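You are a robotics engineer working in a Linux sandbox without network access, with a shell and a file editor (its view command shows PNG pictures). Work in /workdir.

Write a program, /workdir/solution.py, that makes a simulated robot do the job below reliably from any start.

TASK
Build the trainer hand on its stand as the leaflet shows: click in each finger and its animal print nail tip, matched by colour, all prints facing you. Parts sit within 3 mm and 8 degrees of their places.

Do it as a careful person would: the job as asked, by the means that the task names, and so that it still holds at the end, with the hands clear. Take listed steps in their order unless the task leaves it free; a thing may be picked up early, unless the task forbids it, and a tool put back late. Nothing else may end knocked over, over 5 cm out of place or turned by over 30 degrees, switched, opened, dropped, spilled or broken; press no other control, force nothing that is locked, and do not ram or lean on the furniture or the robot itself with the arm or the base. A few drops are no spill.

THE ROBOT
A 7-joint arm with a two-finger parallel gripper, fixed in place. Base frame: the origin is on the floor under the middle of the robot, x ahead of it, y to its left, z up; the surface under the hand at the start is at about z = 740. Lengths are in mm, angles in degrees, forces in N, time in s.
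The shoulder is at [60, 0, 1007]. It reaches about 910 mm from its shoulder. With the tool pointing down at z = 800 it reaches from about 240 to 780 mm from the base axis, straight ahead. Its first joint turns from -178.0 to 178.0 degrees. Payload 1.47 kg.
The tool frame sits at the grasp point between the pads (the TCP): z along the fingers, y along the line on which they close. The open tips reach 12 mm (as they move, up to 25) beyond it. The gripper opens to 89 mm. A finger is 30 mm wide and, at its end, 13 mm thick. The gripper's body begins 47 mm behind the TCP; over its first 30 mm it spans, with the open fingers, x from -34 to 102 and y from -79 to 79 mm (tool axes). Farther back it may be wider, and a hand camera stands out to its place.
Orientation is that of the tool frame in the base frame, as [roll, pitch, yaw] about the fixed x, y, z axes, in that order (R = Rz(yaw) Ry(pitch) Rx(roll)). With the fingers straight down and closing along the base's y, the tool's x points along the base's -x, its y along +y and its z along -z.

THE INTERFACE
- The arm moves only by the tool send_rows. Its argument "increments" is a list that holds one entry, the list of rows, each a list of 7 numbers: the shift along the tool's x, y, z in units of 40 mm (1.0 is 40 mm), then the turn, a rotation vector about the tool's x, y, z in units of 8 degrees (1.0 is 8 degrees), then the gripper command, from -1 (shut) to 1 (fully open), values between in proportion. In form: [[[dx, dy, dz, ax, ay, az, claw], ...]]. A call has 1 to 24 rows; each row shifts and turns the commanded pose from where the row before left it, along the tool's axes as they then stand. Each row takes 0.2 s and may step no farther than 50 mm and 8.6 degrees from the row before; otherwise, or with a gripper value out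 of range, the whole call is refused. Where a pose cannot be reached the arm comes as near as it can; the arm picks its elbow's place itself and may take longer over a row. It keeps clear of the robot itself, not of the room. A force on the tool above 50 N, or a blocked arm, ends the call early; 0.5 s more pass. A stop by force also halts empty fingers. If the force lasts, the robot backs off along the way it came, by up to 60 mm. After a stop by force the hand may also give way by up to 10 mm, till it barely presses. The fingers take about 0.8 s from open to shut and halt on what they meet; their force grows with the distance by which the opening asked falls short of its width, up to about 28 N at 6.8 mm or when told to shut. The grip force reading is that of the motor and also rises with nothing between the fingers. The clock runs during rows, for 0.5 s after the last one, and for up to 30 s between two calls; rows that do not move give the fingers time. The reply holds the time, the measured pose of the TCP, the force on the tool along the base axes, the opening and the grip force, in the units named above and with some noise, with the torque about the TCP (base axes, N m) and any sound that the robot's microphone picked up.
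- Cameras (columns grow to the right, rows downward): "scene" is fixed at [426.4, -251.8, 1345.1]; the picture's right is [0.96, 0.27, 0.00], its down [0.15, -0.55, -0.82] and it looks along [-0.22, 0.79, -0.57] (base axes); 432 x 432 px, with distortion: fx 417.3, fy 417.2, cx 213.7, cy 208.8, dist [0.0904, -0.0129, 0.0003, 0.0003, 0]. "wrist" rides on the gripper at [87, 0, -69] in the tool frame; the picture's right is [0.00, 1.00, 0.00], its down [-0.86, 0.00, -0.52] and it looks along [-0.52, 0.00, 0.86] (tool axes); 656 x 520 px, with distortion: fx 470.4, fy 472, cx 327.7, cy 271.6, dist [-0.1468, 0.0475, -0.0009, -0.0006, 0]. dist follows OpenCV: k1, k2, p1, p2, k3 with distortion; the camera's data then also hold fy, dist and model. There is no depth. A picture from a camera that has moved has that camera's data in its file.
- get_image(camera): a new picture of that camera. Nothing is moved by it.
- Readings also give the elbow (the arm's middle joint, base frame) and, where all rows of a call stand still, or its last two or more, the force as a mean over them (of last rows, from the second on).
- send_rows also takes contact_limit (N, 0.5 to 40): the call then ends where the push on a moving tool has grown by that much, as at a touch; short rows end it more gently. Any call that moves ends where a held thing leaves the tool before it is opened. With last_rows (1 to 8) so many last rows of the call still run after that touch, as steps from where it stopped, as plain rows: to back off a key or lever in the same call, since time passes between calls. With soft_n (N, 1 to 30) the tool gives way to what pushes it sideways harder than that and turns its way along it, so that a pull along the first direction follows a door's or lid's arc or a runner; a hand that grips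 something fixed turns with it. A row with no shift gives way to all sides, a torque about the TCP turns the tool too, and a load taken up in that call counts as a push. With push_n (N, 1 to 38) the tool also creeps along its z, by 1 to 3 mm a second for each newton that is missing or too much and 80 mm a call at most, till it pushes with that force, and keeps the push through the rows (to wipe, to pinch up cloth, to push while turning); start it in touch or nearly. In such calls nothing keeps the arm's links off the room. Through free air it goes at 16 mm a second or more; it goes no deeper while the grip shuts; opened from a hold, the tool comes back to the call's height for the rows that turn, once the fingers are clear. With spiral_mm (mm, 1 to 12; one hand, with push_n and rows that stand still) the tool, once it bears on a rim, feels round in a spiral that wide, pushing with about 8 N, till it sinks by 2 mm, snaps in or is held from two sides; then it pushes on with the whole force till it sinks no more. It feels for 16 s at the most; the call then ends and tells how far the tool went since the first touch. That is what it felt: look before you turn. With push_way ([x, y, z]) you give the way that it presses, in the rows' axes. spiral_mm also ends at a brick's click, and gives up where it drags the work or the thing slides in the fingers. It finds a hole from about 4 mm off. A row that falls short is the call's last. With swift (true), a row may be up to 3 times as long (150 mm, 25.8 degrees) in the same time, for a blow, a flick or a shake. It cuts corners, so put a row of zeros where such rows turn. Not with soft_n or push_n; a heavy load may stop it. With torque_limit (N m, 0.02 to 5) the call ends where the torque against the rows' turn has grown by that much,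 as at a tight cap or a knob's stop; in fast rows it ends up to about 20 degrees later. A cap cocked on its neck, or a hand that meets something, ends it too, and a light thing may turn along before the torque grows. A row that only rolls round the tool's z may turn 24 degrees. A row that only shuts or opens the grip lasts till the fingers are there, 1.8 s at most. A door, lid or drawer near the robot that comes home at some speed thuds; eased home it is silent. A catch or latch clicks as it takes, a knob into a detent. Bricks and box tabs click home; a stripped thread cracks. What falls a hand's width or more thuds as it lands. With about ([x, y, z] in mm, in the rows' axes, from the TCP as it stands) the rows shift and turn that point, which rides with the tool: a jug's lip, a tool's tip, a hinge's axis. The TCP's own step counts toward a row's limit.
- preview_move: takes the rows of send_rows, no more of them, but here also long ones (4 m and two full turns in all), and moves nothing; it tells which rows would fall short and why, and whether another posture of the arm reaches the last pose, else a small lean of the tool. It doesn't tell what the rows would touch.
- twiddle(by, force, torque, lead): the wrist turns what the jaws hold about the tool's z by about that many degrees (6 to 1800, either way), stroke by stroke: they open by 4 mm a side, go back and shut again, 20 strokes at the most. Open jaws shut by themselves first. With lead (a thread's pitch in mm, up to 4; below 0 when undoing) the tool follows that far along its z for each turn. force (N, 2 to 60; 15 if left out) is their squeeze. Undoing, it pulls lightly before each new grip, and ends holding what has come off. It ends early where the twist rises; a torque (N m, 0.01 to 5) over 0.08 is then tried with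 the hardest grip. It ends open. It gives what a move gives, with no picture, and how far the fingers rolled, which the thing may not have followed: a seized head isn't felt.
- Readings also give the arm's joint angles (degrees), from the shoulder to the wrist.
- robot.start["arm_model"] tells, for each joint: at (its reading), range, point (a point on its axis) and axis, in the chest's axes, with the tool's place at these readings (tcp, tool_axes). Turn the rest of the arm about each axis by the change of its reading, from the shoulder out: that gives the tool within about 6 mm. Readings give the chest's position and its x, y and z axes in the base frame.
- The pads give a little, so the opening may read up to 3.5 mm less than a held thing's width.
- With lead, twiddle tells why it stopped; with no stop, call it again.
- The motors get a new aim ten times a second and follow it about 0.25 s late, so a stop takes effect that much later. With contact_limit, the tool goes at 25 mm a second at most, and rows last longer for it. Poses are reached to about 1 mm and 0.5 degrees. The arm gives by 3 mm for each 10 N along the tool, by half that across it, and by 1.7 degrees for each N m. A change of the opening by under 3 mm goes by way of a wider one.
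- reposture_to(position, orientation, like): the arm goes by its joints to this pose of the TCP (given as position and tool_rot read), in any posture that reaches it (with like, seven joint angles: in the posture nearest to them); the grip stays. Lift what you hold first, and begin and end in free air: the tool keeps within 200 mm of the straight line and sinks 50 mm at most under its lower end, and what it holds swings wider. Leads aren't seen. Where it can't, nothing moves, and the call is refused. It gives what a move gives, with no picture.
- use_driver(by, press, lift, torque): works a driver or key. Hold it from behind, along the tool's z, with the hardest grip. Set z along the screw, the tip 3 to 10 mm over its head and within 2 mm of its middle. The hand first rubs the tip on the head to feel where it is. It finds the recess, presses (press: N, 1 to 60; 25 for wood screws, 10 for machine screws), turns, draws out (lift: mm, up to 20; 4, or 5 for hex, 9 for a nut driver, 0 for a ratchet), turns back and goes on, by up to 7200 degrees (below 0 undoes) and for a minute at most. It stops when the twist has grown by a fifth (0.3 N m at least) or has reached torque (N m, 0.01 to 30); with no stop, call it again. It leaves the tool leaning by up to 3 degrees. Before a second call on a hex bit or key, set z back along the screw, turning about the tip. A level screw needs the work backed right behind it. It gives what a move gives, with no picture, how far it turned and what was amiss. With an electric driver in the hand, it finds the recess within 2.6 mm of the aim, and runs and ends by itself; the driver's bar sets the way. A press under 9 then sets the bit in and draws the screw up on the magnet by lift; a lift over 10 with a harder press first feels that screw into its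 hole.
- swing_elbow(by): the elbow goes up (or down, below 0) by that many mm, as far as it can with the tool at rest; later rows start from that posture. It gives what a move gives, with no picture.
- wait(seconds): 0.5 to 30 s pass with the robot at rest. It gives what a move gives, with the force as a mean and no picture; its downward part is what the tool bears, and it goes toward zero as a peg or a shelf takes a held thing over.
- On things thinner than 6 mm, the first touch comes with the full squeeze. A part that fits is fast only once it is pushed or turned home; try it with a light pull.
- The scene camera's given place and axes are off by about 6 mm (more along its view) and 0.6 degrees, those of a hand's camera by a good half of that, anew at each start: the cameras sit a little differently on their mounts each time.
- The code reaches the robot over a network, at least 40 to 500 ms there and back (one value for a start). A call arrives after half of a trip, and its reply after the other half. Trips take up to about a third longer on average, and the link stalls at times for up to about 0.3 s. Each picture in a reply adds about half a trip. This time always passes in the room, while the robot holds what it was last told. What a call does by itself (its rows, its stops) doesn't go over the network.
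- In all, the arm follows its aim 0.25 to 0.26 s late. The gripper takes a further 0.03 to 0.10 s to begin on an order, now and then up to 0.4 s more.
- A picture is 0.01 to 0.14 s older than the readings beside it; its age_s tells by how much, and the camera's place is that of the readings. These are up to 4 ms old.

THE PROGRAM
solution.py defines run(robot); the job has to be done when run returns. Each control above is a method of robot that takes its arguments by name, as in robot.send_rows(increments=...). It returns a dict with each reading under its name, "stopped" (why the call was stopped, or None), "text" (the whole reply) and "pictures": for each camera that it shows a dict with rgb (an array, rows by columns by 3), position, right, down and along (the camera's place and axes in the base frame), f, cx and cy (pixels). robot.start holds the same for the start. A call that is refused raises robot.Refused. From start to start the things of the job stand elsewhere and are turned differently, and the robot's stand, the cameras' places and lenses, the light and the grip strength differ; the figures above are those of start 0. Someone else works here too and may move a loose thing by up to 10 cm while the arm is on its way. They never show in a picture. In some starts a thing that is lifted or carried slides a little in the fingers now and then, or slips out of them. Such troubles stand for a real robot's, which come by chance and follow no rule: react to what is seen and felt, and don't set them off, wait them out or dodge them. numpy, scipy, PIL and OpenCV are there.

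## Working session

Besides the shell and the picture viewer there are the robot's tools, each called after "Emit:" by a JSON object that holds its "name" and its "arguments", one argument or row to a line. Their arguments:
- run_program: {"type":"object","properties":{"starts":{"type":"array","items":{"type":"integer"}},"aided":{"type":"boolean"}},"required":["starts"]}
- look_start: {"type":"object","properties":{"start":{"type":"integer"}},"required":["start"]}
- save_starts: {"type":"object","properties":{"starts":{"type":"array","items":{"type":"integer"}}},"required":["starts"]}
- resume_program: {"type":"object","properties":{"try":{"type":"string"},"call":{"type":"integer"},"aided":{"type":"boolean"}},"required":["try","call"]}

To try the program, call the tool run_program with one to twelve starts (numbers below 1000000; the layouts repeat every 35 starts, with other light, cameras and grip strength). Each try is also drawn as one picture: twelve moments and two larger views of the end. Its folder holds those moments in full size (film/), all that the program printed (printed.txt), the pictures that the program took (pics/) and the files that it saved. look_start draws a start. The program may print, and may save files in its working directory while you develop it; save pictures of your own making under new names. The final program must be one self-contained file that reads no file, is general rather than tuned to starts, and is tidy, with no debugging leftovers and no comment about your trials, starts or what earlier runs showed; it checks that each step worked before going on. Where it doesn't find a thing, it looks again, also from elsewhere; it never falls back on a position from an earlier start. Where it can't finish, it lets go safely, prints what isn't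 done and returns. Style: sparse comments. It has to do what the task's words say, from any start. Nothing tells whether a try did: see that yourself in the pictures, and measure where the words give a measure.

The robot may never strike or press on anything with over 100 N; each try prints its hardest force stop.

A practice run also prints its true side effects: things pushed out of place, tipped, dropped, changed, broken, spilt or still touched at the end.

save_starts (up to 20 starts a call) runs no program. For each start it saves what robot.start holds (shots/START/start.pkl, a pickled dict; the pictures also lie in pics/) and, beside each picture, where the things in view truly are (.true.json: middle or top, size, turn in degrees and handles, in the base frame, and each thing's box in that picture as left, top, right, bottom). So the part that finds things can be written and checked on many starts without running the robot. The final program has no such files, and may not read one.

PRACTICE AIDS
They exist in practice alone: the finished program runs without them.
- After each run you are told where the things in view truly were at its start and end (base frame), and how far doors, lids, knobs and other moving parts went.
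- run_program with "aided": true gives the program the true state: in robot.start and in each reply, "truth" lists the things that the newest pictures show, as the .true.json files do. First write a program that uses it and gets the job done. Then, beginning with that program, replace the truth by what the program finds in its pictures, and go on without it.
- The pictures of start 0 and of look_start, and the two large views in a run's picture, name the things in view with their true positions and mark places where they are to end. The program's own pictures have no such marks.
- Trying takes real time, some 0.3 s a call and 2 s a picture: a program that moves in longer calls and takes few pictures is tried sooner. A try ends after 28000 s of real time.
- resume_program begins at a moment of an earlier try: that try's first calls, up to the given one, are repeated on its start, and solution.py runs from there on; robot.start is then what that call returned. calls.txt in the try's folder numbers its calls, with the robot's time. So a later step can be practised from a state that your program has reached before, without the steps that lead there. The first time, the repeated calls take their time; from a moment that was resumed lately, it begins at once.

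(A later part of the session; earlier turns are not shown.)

```bash
cd /workdir/dev; cat src/g_job.py | head -330
```

```text
# ---------------------------------------------------------------- the job

SURVEY = [(610, 80, 100), (610, 55, 100), (610, 30, 100), (470, 40, 90), (470, 70, 90)]
PEG_PLAY = 6.0
TRIES = 20


class Job:
    def __init__(self, robot):
        self.arm, self.bench, self.table = Arm(robot), Bench(), None
        self.load = self.rest = None
        self.surveys, self.stale, self.clues = 0, True, []
        self.part, self.tool = self.bench.palm, None
        self.setbacks, self.failed, self.parked, self.errands = Counter(), [], 0, {}
        self.unsure, self.fumbles = set(), 0
        self.fingers = [self.bench.fingers[c] for c in (YELLOW, WHITE, PINK, GREEN, ORANGE)]
        self.nails = [self.bench.nails[c] for c in (YELLOW, PINK, WHITE, GREEN, ORANGE)]

    # ------------------------------------------------------------ looking

    def go(self, goal):
        done = self.arm.travel(goal, self.bench.hazards(), self.load)
        self.check_load()
        if not done:
            raise Trouble("the arm did not get there")

    def look_at(self, point, azimuth=None, away=220, elevation=80):
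        """A picture of the point, from the first of several places that the arm gets to."""
        azimuth = bearing(self.arm.kin.shoulder - point) if azimuth is None else azimuth
        for farther, steeper, aside in product((0, 70, 150), (0, 15, 30), (0, 35, -35)):
            goal = looking(point, azimuth + aside, elevation + steeper, away + farther)
            cloud, ends = self.bench.hazards(), self.arm.kin.postures(goal)
            if ends and self.arm.gap(goal, ends[0], cloud, self.load) > 25 and self.arm.route(goal, cloud, self.load):
                self.go(goal)
                return self.arm.picture()
        raise Trouble("there is no place to look from")

    def open_wide(self):
        """Clears the camera's view of the jaws, first rising till there is room for that."""
        arm = self.arm
        for _ in range(4):
            if hand_gap(arm.aim, OPEN, self.bench.hazards()) < 12:
                arm.line(shifted(arm.aim, UP * 40), 20)
        arm.width = OPEN

    def survey(self):
        """Looks over the whole table, each time from other places, and finds what is not known."""
        arm, bench = self.arm, self.bench
        aside, self.surveys = (0, 9, -9)[self.surveys % 3], self.surveys + 1
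        first = self.table is None
        if first:
            arm.line(arm.kin.drawn_in(shifted(arm.aim, UP * max(TABLE + 360 - arm.aim[2, 3], 0))))
        if not self.load:
            self.open_wide()
        views = []
        for r, azimuth, elevation in SURVEY:
            point = heading(azimuth + aside) * r + [arm.kin.shoulder[0], 0, TABLE]
            if arm.travel(looking(point, azimuth + aside + 180, elevation, 450), bench.hazards(), self.load):
                views.append(arm.picture())
            self.check_load()
        if len(views) < 3:
            raise Trouble("the table could not be looked over")
        if first:
            arm.tint[:] = table_tint(views)
            bench.calibrate(views)
        self.table = Table(views)
        large = [thing for thing in bench.things if thing not in bench.nails]
        clues, self.clues = self.clues, []
        self.unsure |= {part for part in bench.handled if part.T is None}
        for thing in large:
            if thing.T is not None and not (thing.held or thing.fast) and bench.inspect(thing, views) < 0.4:
                bench.lose(thing)
        for thing in large:
            if thing.T is None and not thing.fast:
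                bench.locate(thing, views + clues, self.table.spots)
                bench.join()
            if first and thing is bench.finger_holder:
                bench.calibrate(views)
        if not bench.known():
            raise Trouble("no part of the kit is in sight")
        bench.room = self.table.obstacles(views, [t for t in bench.known() if not t.held])
        if bench.stand.T is not None and not bench.stand.fast:
            self.look_at_stand()
        elif bench.stand.T is not None and any(part.T is None for part in self.fingers + self.nails):
            self.check_hand()
        if first:
            bench.calibrate(views)
        self.find_nails(views + clues)
        bench.room = self.table.obstacles(views, [t for t in bench.known() if not t.held])
        self.stale = False

    def look_at_stand(self):
        stand = self.bench.stand
        view = self.look_at(apply(stand.T, UP * STAND_PEG))
        self.confirm(stand, view)
        stand.T = upright(stand.T[:3, 3], peg_yaw(view, stand.T))
        stand.views += [view]

    def check_hand(self):
        """Looks at the hand from the front: fitted parts have to show in their places, and lost ones may."""
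        bench, palm = self.bench, self.bench.palm
        view = self.look_at(apply(palm.T, [-10, 0, 130]), bearing(palm.T[:, 1]), 280, 45)
        self.confirm(palm, view)
        for part in self.fingers + self.nails:
            base, seat = bench.home(part)
            if part.fast and not bench.shows(part, view):
                part.fast, self.part = False, part
                self.give_up_on(part, f"the {part.name} does not show in its place")
            if part.T is None and not part.fast and self.in_place(base):
                part.put(base.T @ seat, base)
                if not bench.shows(part, view) or bench.inspect(part, [view]) < 0.3:
                    part.put(None)

    def find_nails(self, views):
        bench, holder = self.bench, self.bench.tip_holder
        lost = [nail for nail in bench.things if nail in bench.nails and nail.T is None and not nail.fast]
        if lost and holder.T is not None:
            view = self.look_at(apply(holder.T, UP * 35), bearing(-holder.T[:, 1]), 260, 55)
            self.confirm(holder, view)
            lost = [nail for nail in lost if not bench.locate(nail, [view], self.table.spots[:0])]
        for nail in lost:
            bench.locate(nail, views, self.table.spots)

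    def examine(self, part):
        """Finds a part anew in close pictures from two sides; if it isn't there, they help the next survey."""
        self.part, point, bench = part, part.middle, self.bench
        self.unsure.discard(part)
        self.open_wide()
        azimuth = bearing(self.arm.kin.shoulder - point) + 20 * self.surveys % 60 - 20
        views = [self.look_at(point, azimuth + aside, 170 + part.mesh.radius, 60) for aside in (45, -45)]
        for base in (bench.tip_holder, bench.finger_holder):
            before = base.T
            if before is not None and distance(before, pose(point)) < base.mesh.radius and bench.inspect(base, views) < 0.5:
                base.T = before
        bench.ghosts[part] = part.base, part.T
        if not bench.locate(part, views, self.table.spots[norm(self.table.spots - point[:2], axis=1) < 90]):
            self.clues = views
            self.give_up_on(part, f"a closer look does not show the {part.name}")
        bench.inspect(part, views, True)

    def confirm(self, thing, view, look_alikes=False):
        """Refits the thing to the view, which has to show it, unless it sits on the hand, where it may be hidden."""
        if thing.base and thing.base.root is self.bench.palm:
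            self.confirm(thing.base, view)
            before = thing.T
            if self.bench.inspect(thing, [view]) < 0.4:
                thing.T = before
        elif self.bench.inspect(thing, [view], look_alikes) < 0.27:
            self.clues = [view]
            self.give_up_on(thing, f"the {thing.name} is not where it was")

    def give_up_on(self, thing, why):
        """Forgets the thing's place, so that it is looked for anew."""
        self.bench.lose(thing)
        self.stale = True
        raise Trouble(why)

    def glance(self):
        """A picture from where the arm is, which also tells whether anything in it was moved."""
        view = self.arm.picture()
        for thing in self.bench.gone(view):
            self.give_up_on(thing, f"the {thing.name} was moved")
        return view

    # ------------------------------------------------------------ handling

    def check_load(self):
        part, opening = self.load, self.arm.opening
        if part and opening < 1.2:
            self.load = self.tool = None
            part.put(None)
            self.give_up_on(part, f"the {part.name} slipped out")
        if part and opening < 0.4 * part.held.width:
            part.held.width, self.fumbles = opening, max(self.fumbles, 2)
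            raise Trouble(f"the {part.name} turned in the jaws")

    def widest(self, part, tool, grasp):
        """The widest opening round the part that still has room."""
        cloud = self.bench.cloud(part)
        for play in (14, 10, 7, 5)[int(grasp.width < 50):]:
            if min(hand_gap(shifted(tool, UP * z), grasp.width + 2 * play, cloud) for z in (0, 20, HOVER)) > 4:
                break
        else:
            play = PLAY
        return min(grasp.width + 2 * min(play, 14 - 8 * grasp.touch), OPEN)

    def approach(self, part, grasp, choose):
        """Goes over the part and looks closely, till the grasp then chosen is the one that the hand is over."""
        home = self.bench.home(part)[0]
        for _ in range(4):
            self.tool = tool = part.T @ grasp.T
            self.arm.width = self.widest(part, tool, grasp)
            self.go(shifted(tool, UP * HOVER))
            self.tool, view = None, self.glance()
            self.confirm(part, view, True)
            if part.base is home:
                part.T = upright(part.T[:3, 3], bearing(home.T[:, 0]))
            grasp, self.tool = choose(), tool
            if grasp is None:
                break
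            if alike(tool, part.T @ grasp.T):
                return grasp
        raise Trouble(f"a closer look shows no way to grip the {part.name}")

    def head_for(self, tool):
        """Notes the pose that the tool is about to go down to, where the arm as it stands must have room."""
        self.tool, q = tool, self.arm.kin.track(tool, self.arm.q, relax=0)
        if q is None or self.arm.kin.links_gap(q, self.bench.cloud()) < 7:
            raise Trouble("the arm has no room")

    def take(self, part, grasp, choose):
        arm, grasp = self.arm, self.approach(part, grasp, choose)
        tool = part.T @ grasp.T
        self.head_for(tool)
        arm.width = opening = self.widest(part, tool, grasp)
        arm.settle(shifted(tool, UP * 30))
        if not arm.line(shifted(tool, UP * (1 + 4 * grasp.touch)), 5, contact_limit=3):
            self.give_up_on(part, f"the jaws met something on their way to the {part.name}")
        if grasp.touch:
            arm.settle(shifted(tool, UP * 4))
            if not arm.line(shifted(tool, -UP * 4), 0.7, contact_limit=1.5):
                part.T = shifted(part.T, UP * (TABLE + hand_heights(arm.T, opening)[:2].min() - apply(part.T, part.mesh.V)[:, 2].min()))
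        else:
            arm.settle(tool)
        arm.grip(0, 2)
        if not grasp.width - 4 - 0.04 * grasp.width < arm.opening < grasp.width + 3 or arm.opening < 1:
            arm.grip(opening)
            if grasp.touch:
                self.unsure.add(part)
                raise Trouble(f"the jaws found no hold on the {part.name}")
            self.give_up_on(part, f"the jaws missed the {part.name}")
        centred = pose(Y * -(inv(arm.T) @ tool)[1, 3]) @ inv(arm.T) @ part.T
        self.load, self.rest, grasp.T, self.fumbles = part, part.T, inv(centred), 0
        self.bench.handled[part] = part.T
        if part is self.bench.palm:
            self.bench.stand.put(self.bench.stand.T)
        part.put(centred, held=grasp)

    def let_go(self, base=None, seat=None):
        """Leaves the held part in the base's seat, or where it is, and draws the jaws off upwards."""
        arm, part = self.arm, self.load
        opening, by_wrist = self.widest(part, arm.T, part.held), part is self.bench.palm and not part.held.square
        part.put(base.T @ seat if base else arm.T @ part.T, base)
        self.load = self.tool = None
        self.bench.join()
        arm.grip(opening)
        arm.line(arm.aim @ pose(-UP * 50 * by_wrist), 10)
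        arm.line(shifted(arm.aim, UP * HOVER), 10, 2)
        return arm.picture()

    def pick(self, part, grasp):
        """Lifts the part, or presses it home if it sits in its own seat already."""
        home, seat = self.bench.home(part)
        seated = part.base is home
        self.take(part, grasp, lambda: next((move[0] for move in self.moves(part)), None))
        if seated:
            return self.set_down(home, seat, True)
        self.arm.line(shifted(self.arm.aim, UP * HOVER), 10)
        self.check_load()

    def depth(self, base):
        """How far the held part goes into the base."""
        return 0 if base is None else STAND_PEG - STAND_TOP if base is self.bench.stand else -self.load.mesh.V[:, 2].min()

    def over(self, base, seat, height):
        """The tool's pose with the held part that high over a seat of the base, or of the table."""
        return shifted(base.T @ seat if base else seat, UP * height) @ inv(self.load.T)

    def height(self, base, seat):
        return self.arm.T[2, 3] - self.over(base, seat, 0)[2, 3]

    def check_grip(self, view):
        """Refits the held part; one that seems to have slid is looked at again, with less behind it in the picture."""
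        arm, bench, part = self.arm, self.bench, self.load
        before, points, eye = part.T, part.cloud, CAMERA[:3, 3]
        rays = cKDTree(unit(points - eye))

        def clutter(T):
            return (rays.query(unit(apply(inv(T), bench.cloud()) - eye), distance_upper_bound=0.05)[0] < 1).sum()

        share = bench.inspect(part, [view])
        if (share < 0.3 or norm(part.cloud - points, axis=1).max() > 2) and clutter(arm.aim):
            part.T = before
            aside = [shifted(arm.aim, UP * 20 + 60 * heading(azimuth)) for azimuth in range(0, 360, 45)]
            self.go(next((T for T in sorted(aside, key=clutter) if arm.route(T, bench.hazards(), part)), arm.aim))
            share = bench.inspect(part, [arm.picture()])
        part.T = part.T if share > 0.3 else before
        part.held.T = inv(part.T)
        return share > 0.3

    def place(self, base, T):
        """Brings the held part over its place, looks at both and sets it down."""
        arm, bench, part = self.arm, self.bench, self.load
        seat, depth = inv(base.T) @ T if base else T, self.depth(base)
        self.tool = planned = self.over(base, seat, 0)
        self.go(self.over(base, seat, depth + 25))
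        self.tool, view = None, self.glance()
        if base:
            self.confirm(base, view)
            if not alike(planned, self.over(base, seat, 0)):
                return
        edge_on, self.tool = part in bench.nails and part.held.square, planned
        if (self.fumbles or not edge_on) and not self.check_grip(view) and base and part not in bench.nails:
            raise Trouble(f"the {part.name} does not sit well in the jaws")
        if not self.feasible(base, seat):
            raise Trouble(f"the {part.name} can't be set down as it sits in the jaws")
        if distance(arm.aim, self.over(base, seat, depth + 25)) > 6 or angle(arm.aim, self.over(base, seat, 0)) > 6:
            self.go(self.over(base, seat, depth + 25))
        self.head_for(self.over(base, seat, 0))
        if arm.line(self.over(base, seat, depth + 4), 5, contact_limit=3) and base:
            arm.settle(self.over(base, seat, depth + 3), 0.5)
        bench.handled[part] = arm.T @ part.T
        if base and not part.held.square:
            self.peck_in(base, seat) if part in bench.nails else self.feel_in(base, seat, 4)
            return self.leave(base, seat, False)
        if part in bench.nails and not base and abs(T[2, 0]) > 0.9:
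            return self.leave(base, seat, False)
        if base is bench.stand:
            self.feel_in(base, seat, depth - 9)
        self.set_down(base, seat, base is bench.home(part)[0] and part is not bench.palm)

    def feasible(self, base, seat):
        return self.planner(self.load).effort(base.T @ seat if base else seat, self.load.held, 0.1) < np.inf

    def feel_in(self, base, seat, end):
        """Wiggles the held part into its seat, till it is no higher than end."""
        arm, part, depth = self.arm, self.load, self.depth(base)
        end = max(self.planner(part).tool_at(base.T @ seat, part.held)[2, 3] - self.over(base, seat, 0)[2, 3], end)
        twists = [yaw * self.feasible(base, spun(seat, yaw)) for yaw in (0, 6, 12, 12, 6, 0, -6, -12, -12, -6)]
        guesses = [spun(seat, yaw) for yaw in (0, 17, -17) if not yaw or self.feasible(base, spun(seat, 1.5 * yaw))]
```

```bash
cd /workdir/dev; cat src/g_job.py | tail -n +331
```

```text
        for k, aside in enumerate(guesses + [shifted(seat, offset * depth / 6) for offset in (Y, -Y, X, -X)]):
            if k:
                arm.line(shifted(arm.aim, UP * (depth + 3 - self.height(base, seat))), 3)
                arm.settle(self.over(base, aside, depth + 3), 0.5)
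            arm.line(self.over(base, aside, end), 3, contact_limit=3)
            for way in (1, -1, 1):
                height, path = self.height(base, seat), [arm.aim]
                if not max(depth - 7, end + 1) < height < depth + 2.5:
                    break
                for i, z in enumerate(np.arange(height, end, -0.35)):
                    fade = min((z - end) / 5, 1)
                    wiggled = spun(shifted(aside, heading(75 * i * way) * fade * depth / 10), twists[i * way % 10] * fade)
                    path += between(path[-1], self.over(base, wiggled, z))
                arm.follow(path[1:], contact_limit=8)
            self.check_load()
            if not depth - 6 < self.height(base, seat) < depth + 2.5:
                break
        if self.height(base, seat) > depth - 6:
            self.failed.append(self.tool)
            self.stale |= part is self.bench.palm
            raise Trouble(f"the {part.name} did not go in")

    def peck_in(self, base, seat):
        """Finds the slot by light touches, since a nail tip that is held by its edges swivels when it is pushed."""
        arm = self.arm
        for y in (0, 1, -1, 2, -2, 0.5, -0.5, 3, -3):
            aside = shifted(seat, Y * y)
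            arm.settle(self.over(base, aside, NAIL_TAB + 2), 0.4)
            arm.line(self.over(base, aside, 1), 0.7, contact_limit=1.8)
            self.check_load()
            if self.height(base, seat) < NAIL_TAB / 2:
                return
            arm.line(shifted(arm.aim, UP * 3), 3)
        raise Trouble(f"the {self.load.name} did not go in")

    def drag(self, part):
        """Draws a lying part that can't be gripped into the open, under the tip of a jaw."""
        arm, way = self.arm, self.planner(part).drag()
        if way is None:
            return False
        (tool, arm.width, by), self.part = way, part
        self.tool = tool
        self.go(shifted(tool, UP * HOVER))
        self.head_for(tool)
        if arm.line(shifted(tool, UP * 8), 5, contact_limit=3):
            arm.settle(shifted(tool, UP * 5))
        if not arm.line(shifted(tool, -UP * 5), 0.7, contact_limit=1.5):
            start, steps = arm.T, int(norm(by) / 8)
            for _ in range(steps):
                self.press(3, between(arm.aim, shifted(arm.aim, by / steps), 2))
                if arm.T[2, 3] < start[2, 3] - 6 or norm(arm.force[:2]) > 8:
                    break
            part.T = shifted(part.T, (arm.T - start)[:3, 3] * [1, 1, 0] / (1 + (part in self.fingers)))
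        arm.line(shifted(arm.aim, UP * HOVER), 10)
        self.failed.append(tool)
        self.tool = None
        self.unsure.add(part)
        return True

    def press(self, force, path=None, **options):
        self.arm.follow(path or [self.arm.aim] * 4, push_n=force, push_way=(-self.arm.aim[2, :3]).tolist(), **options)

    def holds(self):
        """Whether the held part resists a light pull."""
        start = self.arm.aim
        held_back = not self.arm.line(shifted(start, UP * 6), 2, contact_limit=1.6)
        self.arm.line(start, 2, 1)
        return held_back

    def set_down(self, base, seat, clicks):
        """Lowers the held part onto the table or into the seat, where it may have to be pressed till it clicks."""
        arm, part, depth = self.arm, self.load, self.depth(base)
        arm.heard, free = "", arm.force[2] < 2.5

        def snapped():
            return "snap" in arm.heard

        for below in (2, 6, 12):
            free = free and arm.line(self.over(base, seat, -below), 3, contact_limit=3) and not snapped()
        self.check_load()
        if free or self.height(base, seat) > depth + (10 if base else 15):
            self.stale = True
            raise Trouble(f"the {part.name} did not come down where it should")
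        if base and self.height(base, seat) > 2.5 and not snapped():
            self.press(8, [arm.aim] * 8, **{"spiral_mm": 3} if self.height(base, seat) > depth - 2.5 else {})
        if clicks and not snapped():
            self.press(14)
        if arm.force[2] > 2.5:
            self.press(1)
        self.check_load()
        fast = clicks and (snapped() or (self.height(base, seat) < 2.5 and self.holds()))
        if base and not fast and (clicks or self.height(base, seat) > depth / 2):
            self.stale |= part is self.bench.palm
            raise Trouble(f"the {part.name} did not go in")
        self.leave(base, seat, fast)

    def leave(self, base, seat, fast):
        part, square, view = self.load, self.load.held.square, self.let_go(base, seat)
        part.fast = fast
        if base is self.bench.tip_holder or (base is None and (square or part in self.nails) and part is not self.bench.palm):
            self.unsure.add(part)
        else:
            self.confirm(part, view, base is None)

    def back_off(self):
        """Draws the tool up and out of whatever it is in."""
        arm = self.arm
        arm.take_aim()
        if arm.gap(arm.aim, arm.q, self.bench.cloud(), self.load) < 15 or arm.T[2, 3] < TABLE + 300:
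            with suppress(Trouble):
                arm.line(shifted(arm.aim, UP * 30), 10)
                arm.line(arm.kin.drawn_in(shifted(arm.aim, UP * 20)), 20)
            arm.take_aim()

    # ------------------------------------------------------------ the steps

    def front(self):
        """The yaw at which the prints face the robot across the table's edge."""
        return self.table.yaw + wrap(bearing(self.bench.stand.T[:, 3]) - 90 - self.table.yaw) / 2

    def in_place(self, part):
        return self.bench.stand.fast or part.base is self.bench.stand if part is self.bench.palm else part.fast

    def planner(self, part, caution=0):
        return Planner(self.bench, self.table, self.arm, part, self.failed, caution)

    def moves(self, part, caution=0):
        """The moves that bring the part home, or to its holder while its home is not ready."""
        bench = self.bench
        base, seat = bench.home(part)
        if part.T is None or (part is bench.palm and base.T is None):
            return []
        if part is bench.palm and abs(wrap(bearing(base.T[:, 0]) - self.front())) > 90:
            base.T = spun(base.T, 180)
        ready = part is bench.palm or (self.in_place(base) and base.T is not None)
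        waiting = [] if part.base else bench.holes(part, (0, 180))
        goals = self.errands.get(part) or ([(base, base.T @ seat)] if ready else waiting)
        planner, rest = self.planner(part, caution), self.rest if part.held else part.T
        if part in self.nails and face_up(rest):
            goals = planner.flips()
        if goals and part.base is base:
            grasp = planner.easiest(goals[0][1], [grasp for grasp in top_grasps(bench, part) if grasp.square])
            return [(grasp, *goals[0])] * bool(grasp)
        return planner.plan(goals, rest) if goals else []

    def step(self, parts):
        """Does the next thing towards fitting one of the parts; False if there is no way for any."""
        for part in parts:
            if part in self.unsure and part.T is not None and part.base is not self.bench.home(part)[0]:
                self.examine(part)
                return True
            moves = self.moves(part)
            if moves:
                self.part, (grasp, base, T) = part, moves[0]
                self.setbacks[part] += 0.25
                self.place(base, T) if part.held else self.pick(part, grasp)
                return True
        return False

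    def shut_in(self):
        """The fingers that could not be fetched once the palm is on its stand, or only by way of their holder."""
        bench = self.bench
        left = [finger for finger in self.fingers if finger.T is not None and not finger.fast]
        before = [(thing, thing.T, thing.base) for thing in [bench.palm] + left]
        bench.palm.put(upright(apply(bench.stand.T, UP * STAND_TOP), self.front()), bench.stand)
        for _ in range(len(left)):
            ways = ((finger, [base for _, base, _ in self.moves(finger, 1)]) for finger in left)
            finger = next((finger for finger, way in ways if way and bench.finger_holder not in way), None)
            if finger is None:
                break
            finger.put(bench.palm.T @ bench.home(finger)[1], bench.palm)
            left.remove(finger)
        for thing, T, base in before:
            thing.put(T, base)
        return left

    def make_way(self, part):
        """Sends a finger that stands in the part's way to another hole; False if that doesn't help."""
        holder = self.bench.finger_holder
        for other in [finger for finger in self.fingers if finger.base is holder and finger is not part]:
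            T = other.T
            for _, hole in self.bench.holes(other):
                other.T = hole
                helps, other.T = distance(hole, T) > 10 and self.moves(part), T
                if helps:
                    self.errands = {other: [(holder, hole), (holder, spun(hole, 180))]}
                    return self.step([other])
        return False

    def fetch_first(self):
        """Does the next thing towards standing the shut-in fingers in their holder; False if there is none."""
        self.errands, self.parked = {}, self.parked + 1
        return self.parked < 2 * TRIES and any(self.step([part]) or self.make_way(part) for part in self.shut_in())

    def face_front(self):
        """Turns the stand by the palm, which then goes back to the middle of its play on the peg."""
        arm, bench, stand, palm = self.arm, self.bench, self.bench.stand, self.bench.palm
        self.part, planner = stand, self.planner(palm)
        by = wrap(self.front() - bearing(stand.T[:, 0]))

        def effort(grasp):
            outward = (spun(palm.T, by / 2) @ grasp.T)[:2, 0] @ unit(palm.T[:2, 3])
            return grasp.cost - 5 * outward + max(planner.effort(spun(palm.T, k * by), grasp) for k in (0, 0.5, 1))

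        grasp = min(top_grasps(bench, palm), key=effort)
        if effort(grasp) == np.inf:
            raise Trouble("there is no room to turn the stand")
        self.take(palm, grasp, lambda: grasp)
        axis, start, over = pose(stand.T[:3, 3]), arm.aim, by + np.sign(by) * PEG_PLAY
        for yaws in (np.linspace(0, over, int(abs(over) / 5) + 2), np.linspace(over, by, 4)):
            if not arm.follow([spun(axis, yaw) @ inv(axis) @ start for yaw in np.r_[yaws, yaws[-1]]]):
                break
        stand.T = spun(stand.T, bearing((arm.T @ palm.T)[:, 0]) - bearing(stand.T[:, 0]))
        self.confirm(palm, self.let_go(*bench.home(palm)))

    def advance(self):
        """Does the next thing that is to be done; False when nothing is left that can be done."""
        bench, palm = self.bench, self.bench.palm
        todo = [[part for part in parts if not self.in_place(part) and self.setbacks[part] < TRIES
                 and (part is palm or self.in_place(bench.home(part)[0]))] for parts in ([palm], self.fingers, self.nails)]
        parts = next((parts for parts in todo if parts), [])
        if self.stale:
            self.survey()
        elif self.load:
            if self.setbacks[self.load] >= TRIES or self.fumbles > 2 or not self.step([self.load]):
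                self.put_down()
        elif bench.stand.T is None:
            self.setbacks[palm] += 2
            self.stale = True
            return self.setbacks[palm] < TRIES
        elif parts == [palm] and self.fetch_first():
            pass
        elif self.in_place(palm) and self.askew() and self.setbacks[bench.stand] < 3:
            self.face_front()
        elif not parts:
            if self.in_place(palm):
                self.part = palm
                self.open_wide()
                self.check_hand()
            return False
        elif not self.step(parts):
            self.setbacks.update(parts * 2)
            if not any(self.free(part) for part in parts if part.T is not None and part.base is None):
                self.stale = True
                for part in parts:
                    bench.lose(part)
        return True

    def free(self, part):
        """Tries to make a way for a part on the table that can't be gripped."""
        before = part.T
        if not part.views or norm(part.views[0].T[:3, 3] - part.middle) > 350:
            self.examine(part)
        return (not alike(before, part.T) and self.moves(part)) or (not part.standing and self.drag(part))

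    def askew(self):
        built = any(finger.fast for finger in self.fingers)
        return abs(wrap(self.front() - bearing(self.bench.stand.T[:, 0]))) > (30 if built else 12)

    def put_down(self):
        """Puts the held part on a free place, or failing that, down where the arm is."""
        self.part = part = self.load
        self.setbacks[part] += 0.25
        planner = self.planner(part)
        places = [T for _, T in planner.clearings(self.rest, True)]
        efforts = [planner.effort(T, part.held, 0.1) + k // 12 for k, T in enumerate(places)]
        if min(efforts, default=np.inf) < np.inf and self.fumbles < 8 and self.setbacks[part] < 2 * TRIES:
            return self.place(None, places[int(np.argmin(efforts))])
        self.arm.line(shifted(self.arm.aim, UP * (TABLE - self.arm.aim[2, 3])), 10, contact_limit=3)
        self.let_go()
        self.give_up_on(part, f"the {part.name} was put down where the arm was")

    def build(self):
        for _ in range(30 * TRIES):
            try:
                if not self.advance():
                    break
            except (Trouble, self.arm.robot.Refused) as trouble:
                print("Setback:", trouble)
                self.setbacks[self.part] += 1
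                self.fumbles += 1
                self.failed += [self.tool] * (self.tool is not None)
                self.tool, self.errands = None, {}
                self.back_off()
            if self.setbacks[self.part] > 3 * TRIES:
                break
        self.back_off()
        left = [part.name for part in [self.bench.palm] + self.fingers + self.nails if not self.in_place(part)]
        print("Not fitted: " + ", ".join(left) if left else "The hand is built.")


def run(robot):
    Job(robot).build()
```

```bash
cd /workdir/dev; cat src/f_plan.py
```

```text
# ---------------------------------------------------------------- grasps

HOVER, PLAY, REGRASP = 45.0, 3.5, 5.0


def alike(A, B):
    return distance(A, B) < 8 and angle(A, B) < 13


class Grasp:
    """The tool's pose T in the part's frame, and the part's width there.

    A square grasp lines the part up with the pads; for a touch grasp the jaws come down on what it lies on.
    """

    def __init__(self, T, width, cost):
        self.T, self.width, self.cost = T, width, cost
        self.square = self.touch = False


def grasp_at(part, point, closing, up, tilt, x, depth, cost, align=0):
    """The tool leans by tilt about the closing line; the point lies at x across the jaws, depth behind their tips.

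    With align, the closing line turns about up to where the part is narrowest between the pads.
    """
    closing = unit(closing)
    across = unit(np.cross(up, closing))
    R = np.stack([across, closing, np.cross(across, closing)], 1) @ turn(Y, tilt)
    P = part.skin - point
    between_pads = (abs(P @ R[:, 0] + x) < 15) & (abs(P @ R[:, 2] - depth + 20) < 20)
    P = P[between_pads] if between_pads.any() else P
    swings = np.radians(np.arange(-12, 13, 2) if align else [0])[:, None]
    lines = closing * np.cos(swings) + across * np.sin(swings)
    y = lines @ P.T
    k = np.argmin(np.ptp(y, axis=1) + 1.5 * abs(swings[:, 0]))
    if swings[k]:
        return grasp_at(part, point, lines[k], up, tilt, x, depth, cost, align - 1)
    width = np.ptp(y[k])
    return Grasp(pose(point + R @ [-x, y[k].min() + width / 2, depth - tip_reach(width)], R), width, cost)


def low_grasps(part, rest, point, closing, tilts, cost, offsets=(0,), align=3):
    """Grasps on a lying part, with the jaws' lowest corner just above what it lies on."""
    up, floor, found = rest[2, :3], max(apply(rest, part.mesh.V)[:, 2].min(), TABLE), []
    height = apply(rest, point)[2] - floor
    above = 1.8 * (height > 4)
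    below = min(height - above, 12)
    for side, tilt, offset in product((1, -1), tilts, offsets):
        sin, cos = abs(np.sin(np.radians(tilt))), np.cos(np.radians(tilt))
        x = -np.sign(tilt) * max(15 - below / (2 * sin + 1e-6), 0)
        depth = (below - (15 - abs(x)) * sin) / cos
        grasp = grasp_at(part, point, side * closing, up, tilt, x + offset, depth, cost + abs(offset) / 10, align)
        rise = max(floor + above - TABLE - hand_heights(rest @ grasp.T, grasp.width)[:2].min(), 0)
        grasp.T, grasp.cost, grasp.touch = shifted(grasp.T, up * rise), grasp.cost + 0.5 * rise, not above
        found += [grasp] * int(rise < 0.6 * below and grasp.width < OPEN - 2)
    return found


def top_grasps(bench, part):
    """Grasps that suit the part when it stands."""
    if part is bench.palm:
        point, options = UP * 104, [(tilt, 0, 11) for tilt in (0, 15, -15, 30, -30)]
    elif part in bench.nails:
        point, options = UP * (NAIL_LENGTH - 4), list(product((0, 12, -12), (0, 5, -5), [5]))
    else:
        point = slot_of(part.colour) * [1, 0, 1] + 6 * UP
        options = list(product([0], (0, 5, -5, 9, -9), (3.5, 1))) + list(product((15, -15), (0, 5, -5), [1]))
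    found = [grasp_at(part, point, closing, UP, tilt, x, depth, abs(tilt) / 15 + abs(x) / 20 + (depth < 2) / 2)
             for closing in (Y, -Y) for tilt, x, depth in options]
    for grasp in found:
        grasp.square = True
    if part in bench.fingers:
        found += [grasp_at(part, point - 6 * UP, closing, UP, tilt, x, 11, 2 + abs(tilt) / 30 + abs(x) / 15)
                  for closing, tilt, x in product((X, -X, Y, -Y), (0, 15, -15, 30, -30), (0, 6, -6))]
    return found


def face_up(T):
    return T[2, 1] < -0.85


def lying_grasps(bench, part, rest):
    """Grasps that suit the pose which the part lies in; a nail tip with its print up only has a hold at its ends."""
    up = rest[2, :3]
    level = unit(np.cross(up, UP))
    if part is bench.palm:
        return [grasp for z, cost in ((11, 0), (112, 1))
                for grasp in low_grasps(part, rest, UP * z, level, (0, 15, -15, -22, -26, -30, -34, 35, 50, 60), cost, align=0)]
    if part in bench.nails and face_up(rest):
        tilts = [0] + [side * tilt for tilt in (18, 30, 37, 45, 52, 58) for side in (1, -1)]
        return low_grasps(part, rest, np.array([0, -0.5, 11]), np.cross(level, up), tilts, 0, align=0)
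    if part in bench.nails:
        return [grasp for z, tilts, cost in ((19.5, (44, 48, 51, 54, 57), 0), (11, (0, 15, -15, 30), 0.3))
                for grasp in low_grasps(part, rest, UP * z, level, tilts, cost, align=0)]
    tip = slot_of(part.colour) * [1, 0, 1]
    found = low_grasps(part, rest, tip + 2 * UP, level, (32, 38, 44, 50, 54, 58, 61, 64), 0)
    for point in (tip, np.array([FINGER_BENDS[part.colour][2], 0, tip[2] / 3]), UP * BAND / 2):
        found += low_grasps(part, rest, point, level, (0, 12, -12, 24, -24) + (36, 48) * (point is not tip), 0.3)
    for z in (BAND / 2, -7):
        found += low_grasps(part, rest, UP * z, level, (0, 10, -10), 1, (10, -10))
    dome = tip + UP * (LEDGE - DOME)
    span = dome + UP * FINGER_PEG
    middle = dome + unit(span) * DOME / 2 - span / 2
    span -= up * (span @ up)
    found += low_grasps(part, rest, middle, span, (22, -22, 30, -30, 38, -38, 46, -46), 3, align=0)
    for swing in (0, 7, -7, 13, -13):
        room = 10.5 - norm(span) / 2 * np.sin(np.radians(abs(swing)))
        found += low_grasps(part, rest, middle, turn(up, swing) @ span, (0, 7, -7, 14, -14), 3 + abs(swing) / 5,
                            (0, room / 2, -room / 2, room, -room), 0)
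    return found


class Planner:
    """Finds the grasp and the place for a part's next move: home, or to where it can be gripped anew."""

    def __init__(self, bench, table, arm, part, failed, caution):
        self.bench, self.table, self.kin, self.part, self.failed = bench, table, arm.kin, part, failed
        self.caution = caution
        self.below = shifted(arm.aim, -UP * HOVER)
        self.cloud = bench.cloud(part)

    def tool_at(self, T, grasp):
        """The tool's pose for one or many poses of the part, which is let go a little high if the jaws reach below it."""
        tool, on_foot = T @ grasp.T, (T[..., 2, 2] > 0.9) & (self.part is self.bench.palm)
        short = on_foot * (T[..., 2, 3] - TABLE) + 2.5 - hand_heights(tool, grasp.width)[..., :2].min(-1)
        tool[..., 2, 3] += np.clip(short, 0, 12) * (on_foot | (grasp is self.part.held))
        return tool

    def in_reach(self, T, grasp, least=0.9):
        """For one or many poses of the part: the tool points down, clears the table and is not too far away."""
        tool = self.tool_at(T, grasp)
        wrist, heights = self.kin.wrist(tool), hand_heights(tool, grasp.width)
        near = np.maximum(norm(wrist, axis=-1), norm(wrist + UP * HOVER, axis=-1)) < REACH - 5 * self.caution
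        tips = heights[..., :2].min(-1) > least - 2 * (grasp.touch & (T[..., 2, 2] < 0.9))
        return near & tips & (heights[..., 2:].min(-1) > least + 1.6) & (tool[..., 2, 2] < -0.2)

    def effort(self, T, grasp, least=0.9):
        """How awkward it is to hold the part at T by this grasp; infinite if that can't be done."""
        if not self.in_reach(T, grasp, least):
            return np.inf
        tool, opening = self.tool_at(T, grasp), min(grasp.width + 2 * PLAY, OPEN)
        above, heights, touch = shifted(tool, UP * HOVER), hand_heights(tool, grasp.width), grasp.touch and T[2, 2] < 0.9
        near, gap = self.cloud[norm(self.cloud - tool[:3, 3], axis=1) < 260], 8
        near = near[near[:, 2] > TABLE + heights[:2].min() + 1.5] if touch else near
        for height in (0, 20, HOVER):
            gap = hand_gap(shifted(tool, UP * height), opening, near, gap)
            if gap < least + self.caution:
                return np.inf
        if min(hand_gap(shifted(tool, UP * height), grasp.width, near, 5) for height in (70, 100, 130)) < min(gap, 4):
            return np.inf
        own, only_placed = apply(T, self.part.points), grasp is self.part.held or distance(tool, T @ grasp.T) > 0
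        if not only_placed and min(hand_gap(shifted(tool, UP * z), opening, own) for z in (0, 10, 25, HOVER)) < 0.4:
            return np.inf
        failures = sum(distance(tool, T) < 20 and angle(tool, T) < 16 for T in self.failed)
        if failures > 2 and not self.part.held:
            return np.inf
        sight = unit(apply(above, CAMERA[:3, 3]) - T[:3, 3])
        along = (near - T[:3, 3]) @ sight
        hidden = ((along > 15) & (norm(near - T[:3, 3] - along[:, None] * sight, axis=1) < 3)).any()
        for q in self.kin.postures(tool):
            room, lifted = self.kin.links_gap(q, self.cloud), self.kin.track(above, q, 12, 1)
            if room > 9 + 12 * self.caution and lifted is not None and self.kin.postures(above):
                tight = 0.05 * (8 - gap) ** 2 + np.maximum([2 - gap, 5.5 - heights[2:].min(), 24 - room], 0) @ [4, 2, 0.4]
                return tight + max(self.kin.strain(q), self.kin.strain(lifted)) + 2 * hidden + 2 * failures ** 2
        return np.inf

    def bonus(self, T, grasp):
        """The grasp that the hand is already over is preferred."""
        return 1.5 * alike(T @ grasp.T, self.below)

    def easiest(self, T, grasps):
        """The best of the grasps for the part at T, or None."""
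        costs = [grasp.cost + self.effort(T, grasp) - self.bonus(T, grasp) for grasp in grasps]
        return grasps[int(np.argmin(costs))] if min(costs) < np.inf else None

    def clearings(self, rest, may_fall=False):
        """Places on the bare table, well away from all else, for the part to rest as it did, or for the palm to stand."""
        table, part = self.table, self.part
        xy, radius = table.xy[table.bare], part.mesh.radius * (1 + may_fall / 2)
        room, inland = cKDTree(self.cloud[:, :2]).query(xy)[0] - radius, table.inland(xy) - radius
        merit = np.minimum(room, 60) + 0.3 * np.minimum(inland, 80) - 1e3 * ((room < 15) | (inland < 20))
        merit -= 0.2 * abs(norm(xy - self.kin.shoulder[:2], axis=1) - 490)
        merit -= sum(0.07 * norm(xy - T[:2, 3], axis=1) for T in (rest, self.bench.home(part)[0].T) if T is not None)
        rests = [rest] * int(rest[2, 2] < 0.9 or may_fall) + part.rests[:part is self.bench.palm]
        rests = [shifted(T, -np.r_[apply(T, part.mesh.middle)[:2], apply(T, part.mesh.V)[:, 2].min()]) for T in rests]
        poses = []
        for _ in range(4):
            if merit.max(initial=-1e3) > -500:
                spot = xy[merit.argmax()]
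                merit[norm(xy - spot, axis=1) < 90] = -1e3
                poses += [upright([*spot, TABLE], yaw) @ T for T in rests for yaw in range(0, 360, 30)]
        return [(None, T) for T in poses]

    def flips(self):
        """Poses on edge, just over a clearing, from which a nail tip falls on its print."""
        prone = shifted(self.part.rests[0], UP * TABLE)
        grasps = lying_grasps(self.bench, self.part, prone)[1:10:5]
        places = [T for _, T in self.clearings(prone, True) if any(self.effort(T, grasp) < 3 for grasp in grasps)]
        return [(None, shifted(spun(T, side * 85), UP * 30)) for T in places for side in (1, -1)]

    def drag(self):
        """A tool pose and an opening with a jaw's tip on the lying part, and a shift that draws it into the open."""
        part, P, kin = self.part, self.part.cloud, self.kin
        centre, cloud = P.mean(0), self.cloud[norm(self.cloud - P.mean(0), axis=1) < 380]
        top = np.r_[centre[:2], P[norm(P[:, :2] - centre[:2], axis=1) < 6, 2].max()]
        footprints, walls = cKDTree(self.cloud[:, :2]), cKDTree(self.cloud[self.cloud[:, 2] > P[:, 2].min() + 2])

        def merit(by):
            gaps = [walls.query(P[::4] + by * t)[0].min() for t in np.linspace(0, 1, 12)]
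            end = centre[:2] + by[:2]
            room = min(footprints.query(P[::4, :2] + by[:2])[0].min(), 45) - 0.1 * norm(by)
            room -= 0.3 * abs(norm(end - kin.shoulder[:2]) - 490) + max(40 - self.table.inland(end), 0)
            return room - 100 * (min(gaps) < min(gaps[0], 3) - 1)

        def clear(tool, opening, heights):
            gaps = (hand_gap(shifted(tool, UP * z), opening, cloud, 8) - 4 * (z > 30) for z in heights)
            return hand_heights(tool, opening).min() > 1 and all(gap > 2 for gap in gaps)

        def reached(tool):
            return any(kin.links_gap(q, self.cloud) > 9 for q in kin.postures(tool)) and kin.postures(shifted(tool, UP * HOVER))

        gains = [(merit(by) - merit(0 * UP), by) for by in (heading(a) * d for a in range(0, 360, 15) for d in (25, 45, 70))]
        gains = sorted((gain for gain in gains if gain[0] > -8), key=lambda gain: -gain[0])
        touches = [(0, 0, 0, x, y) for y in (0, 5, -5) for x in (0, 10, -10, 14, -14)]
        touches += [(0, 0, side * tilt, side * -14, y) for tilt, side, y in product((10, 20, 35, 50), (1, -1), (0, 4, -4))]
        touches += [(70, side * roll, tilt, -14 * np.sign(tilt), side * 41)
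                    for roll, tilt, side in product((10, 20), (0, 20, -20, 35, -35), (1, -1))]
        options = []
        for (k, (opening, roll, tilt, x, y)), yaw in product(enumerate(touches), range(0, 360, 15)):
            R = turn(UP, yaw) @ turn(X, 180 + roll) @ turn(Y, tilt)
            tool = pose(top - R @ [x, y, tip_reach(opening)], R)
            if len(options) > 11 or norm(kin.wrist(tool)) > REACH:
                continue
            if clear(tool, opening, (0, 20, HOVER, 75, 105, 135)) and reached(tool):
                tried = sum(distance(tool, T) < 20 and angle(tool, T) < 30 for T in self.failed)
                for gain, by in gains:
                    way = (clear(shifted(tool, by * t), opening, (0, HOVER)) for t in (1, 0.25, 0.5, 0.75))
                    if all(way) and reached(shifted(tool, by)):
                        options.append((gain - k / 2 - 15 * tried, tool, opening, by))
                        break
        return max(options, key=lambda option: option[0])[1:] if options else None

    def plan(self, goals, rest):
        """The moves (grasp, base, pose) that bring the part to a goal; it lies at rest, or lay there and is held."""
        bench, part, held = self.bench, self.part, self.part.held
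        grasps = [held] * bool(held) + top_grasps(bench, part) + (lying_grasps(bench, part, rest) if rest[2, 2] < 0.9 else [])
        places = [(part.base, rest)] + bench.holes(part, (0, 180)) + self.clearings(rest)
        first_goal, places = len(places), places + goals
        cost = np.array([grasp.cost for grasp in grasps])
        way = np.array([distance(T, rest) + distance(T, goals[0][1]) for _, T in places]) / 400
        # efforts are guessed, and worked out only along the cheapest way
        poses, least = np.array([T for _, T in places]), [0.1 if grasp is held else 0.9 for grasp in grasps]
        efforts = np.where([self.in_reach(poses, *args) for args in zip(grasps, least)], 0.3, np.inf).T
        sure, bonus = np.zeros(efforts.shape, bool), np.zeros(efforts.shape)
        bonus[0] = [self.bonus(rest, grasp) for grasp in grasps]
        efforts -= bonus
        if part in bench.nails and goals[0][0] in bench.fingers:
            efforts[first_goal:, [not grasp.square for grasp in grasps]] = np.inf
        if held:
            efforts[0], sure[0] = np.r_[0, cost[1:] + np.inf], True
        while True:
            to_go = np.r_[np.full(first_goal, np.inf), np.zeros(len(goals))]
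            for _ in range(5):
                onward = (efforts + (to_go + way)[:, None]).min(0) + cost
                to_go[:first_goal] = (efforts[:first_goal] + onward).min(1) + REGRASP
            if to_go[0] == np.inf:
                return []
            steps, place = [], 0
            while place < first_goal:
                g = (efforts[place] + onward).argmin()
                steps += [(place, g), ((efforts[:, g] + to_go + way).argmin(), g)]
                place = steps[-1][0]
            doubtful = [step for step in steps if not sure[step]]
            if not doubtful:
                return [(grasps[g], *places[place]) for place, g in steps[1::2]]
            place, g = min(doubtful, key=lambda step: step[0] % first_goal)
            efforts[place, g] = self.effort(places[place][1], grasps[g], least[g]) - bonus[place, g]
            sure[place, g] = True
```

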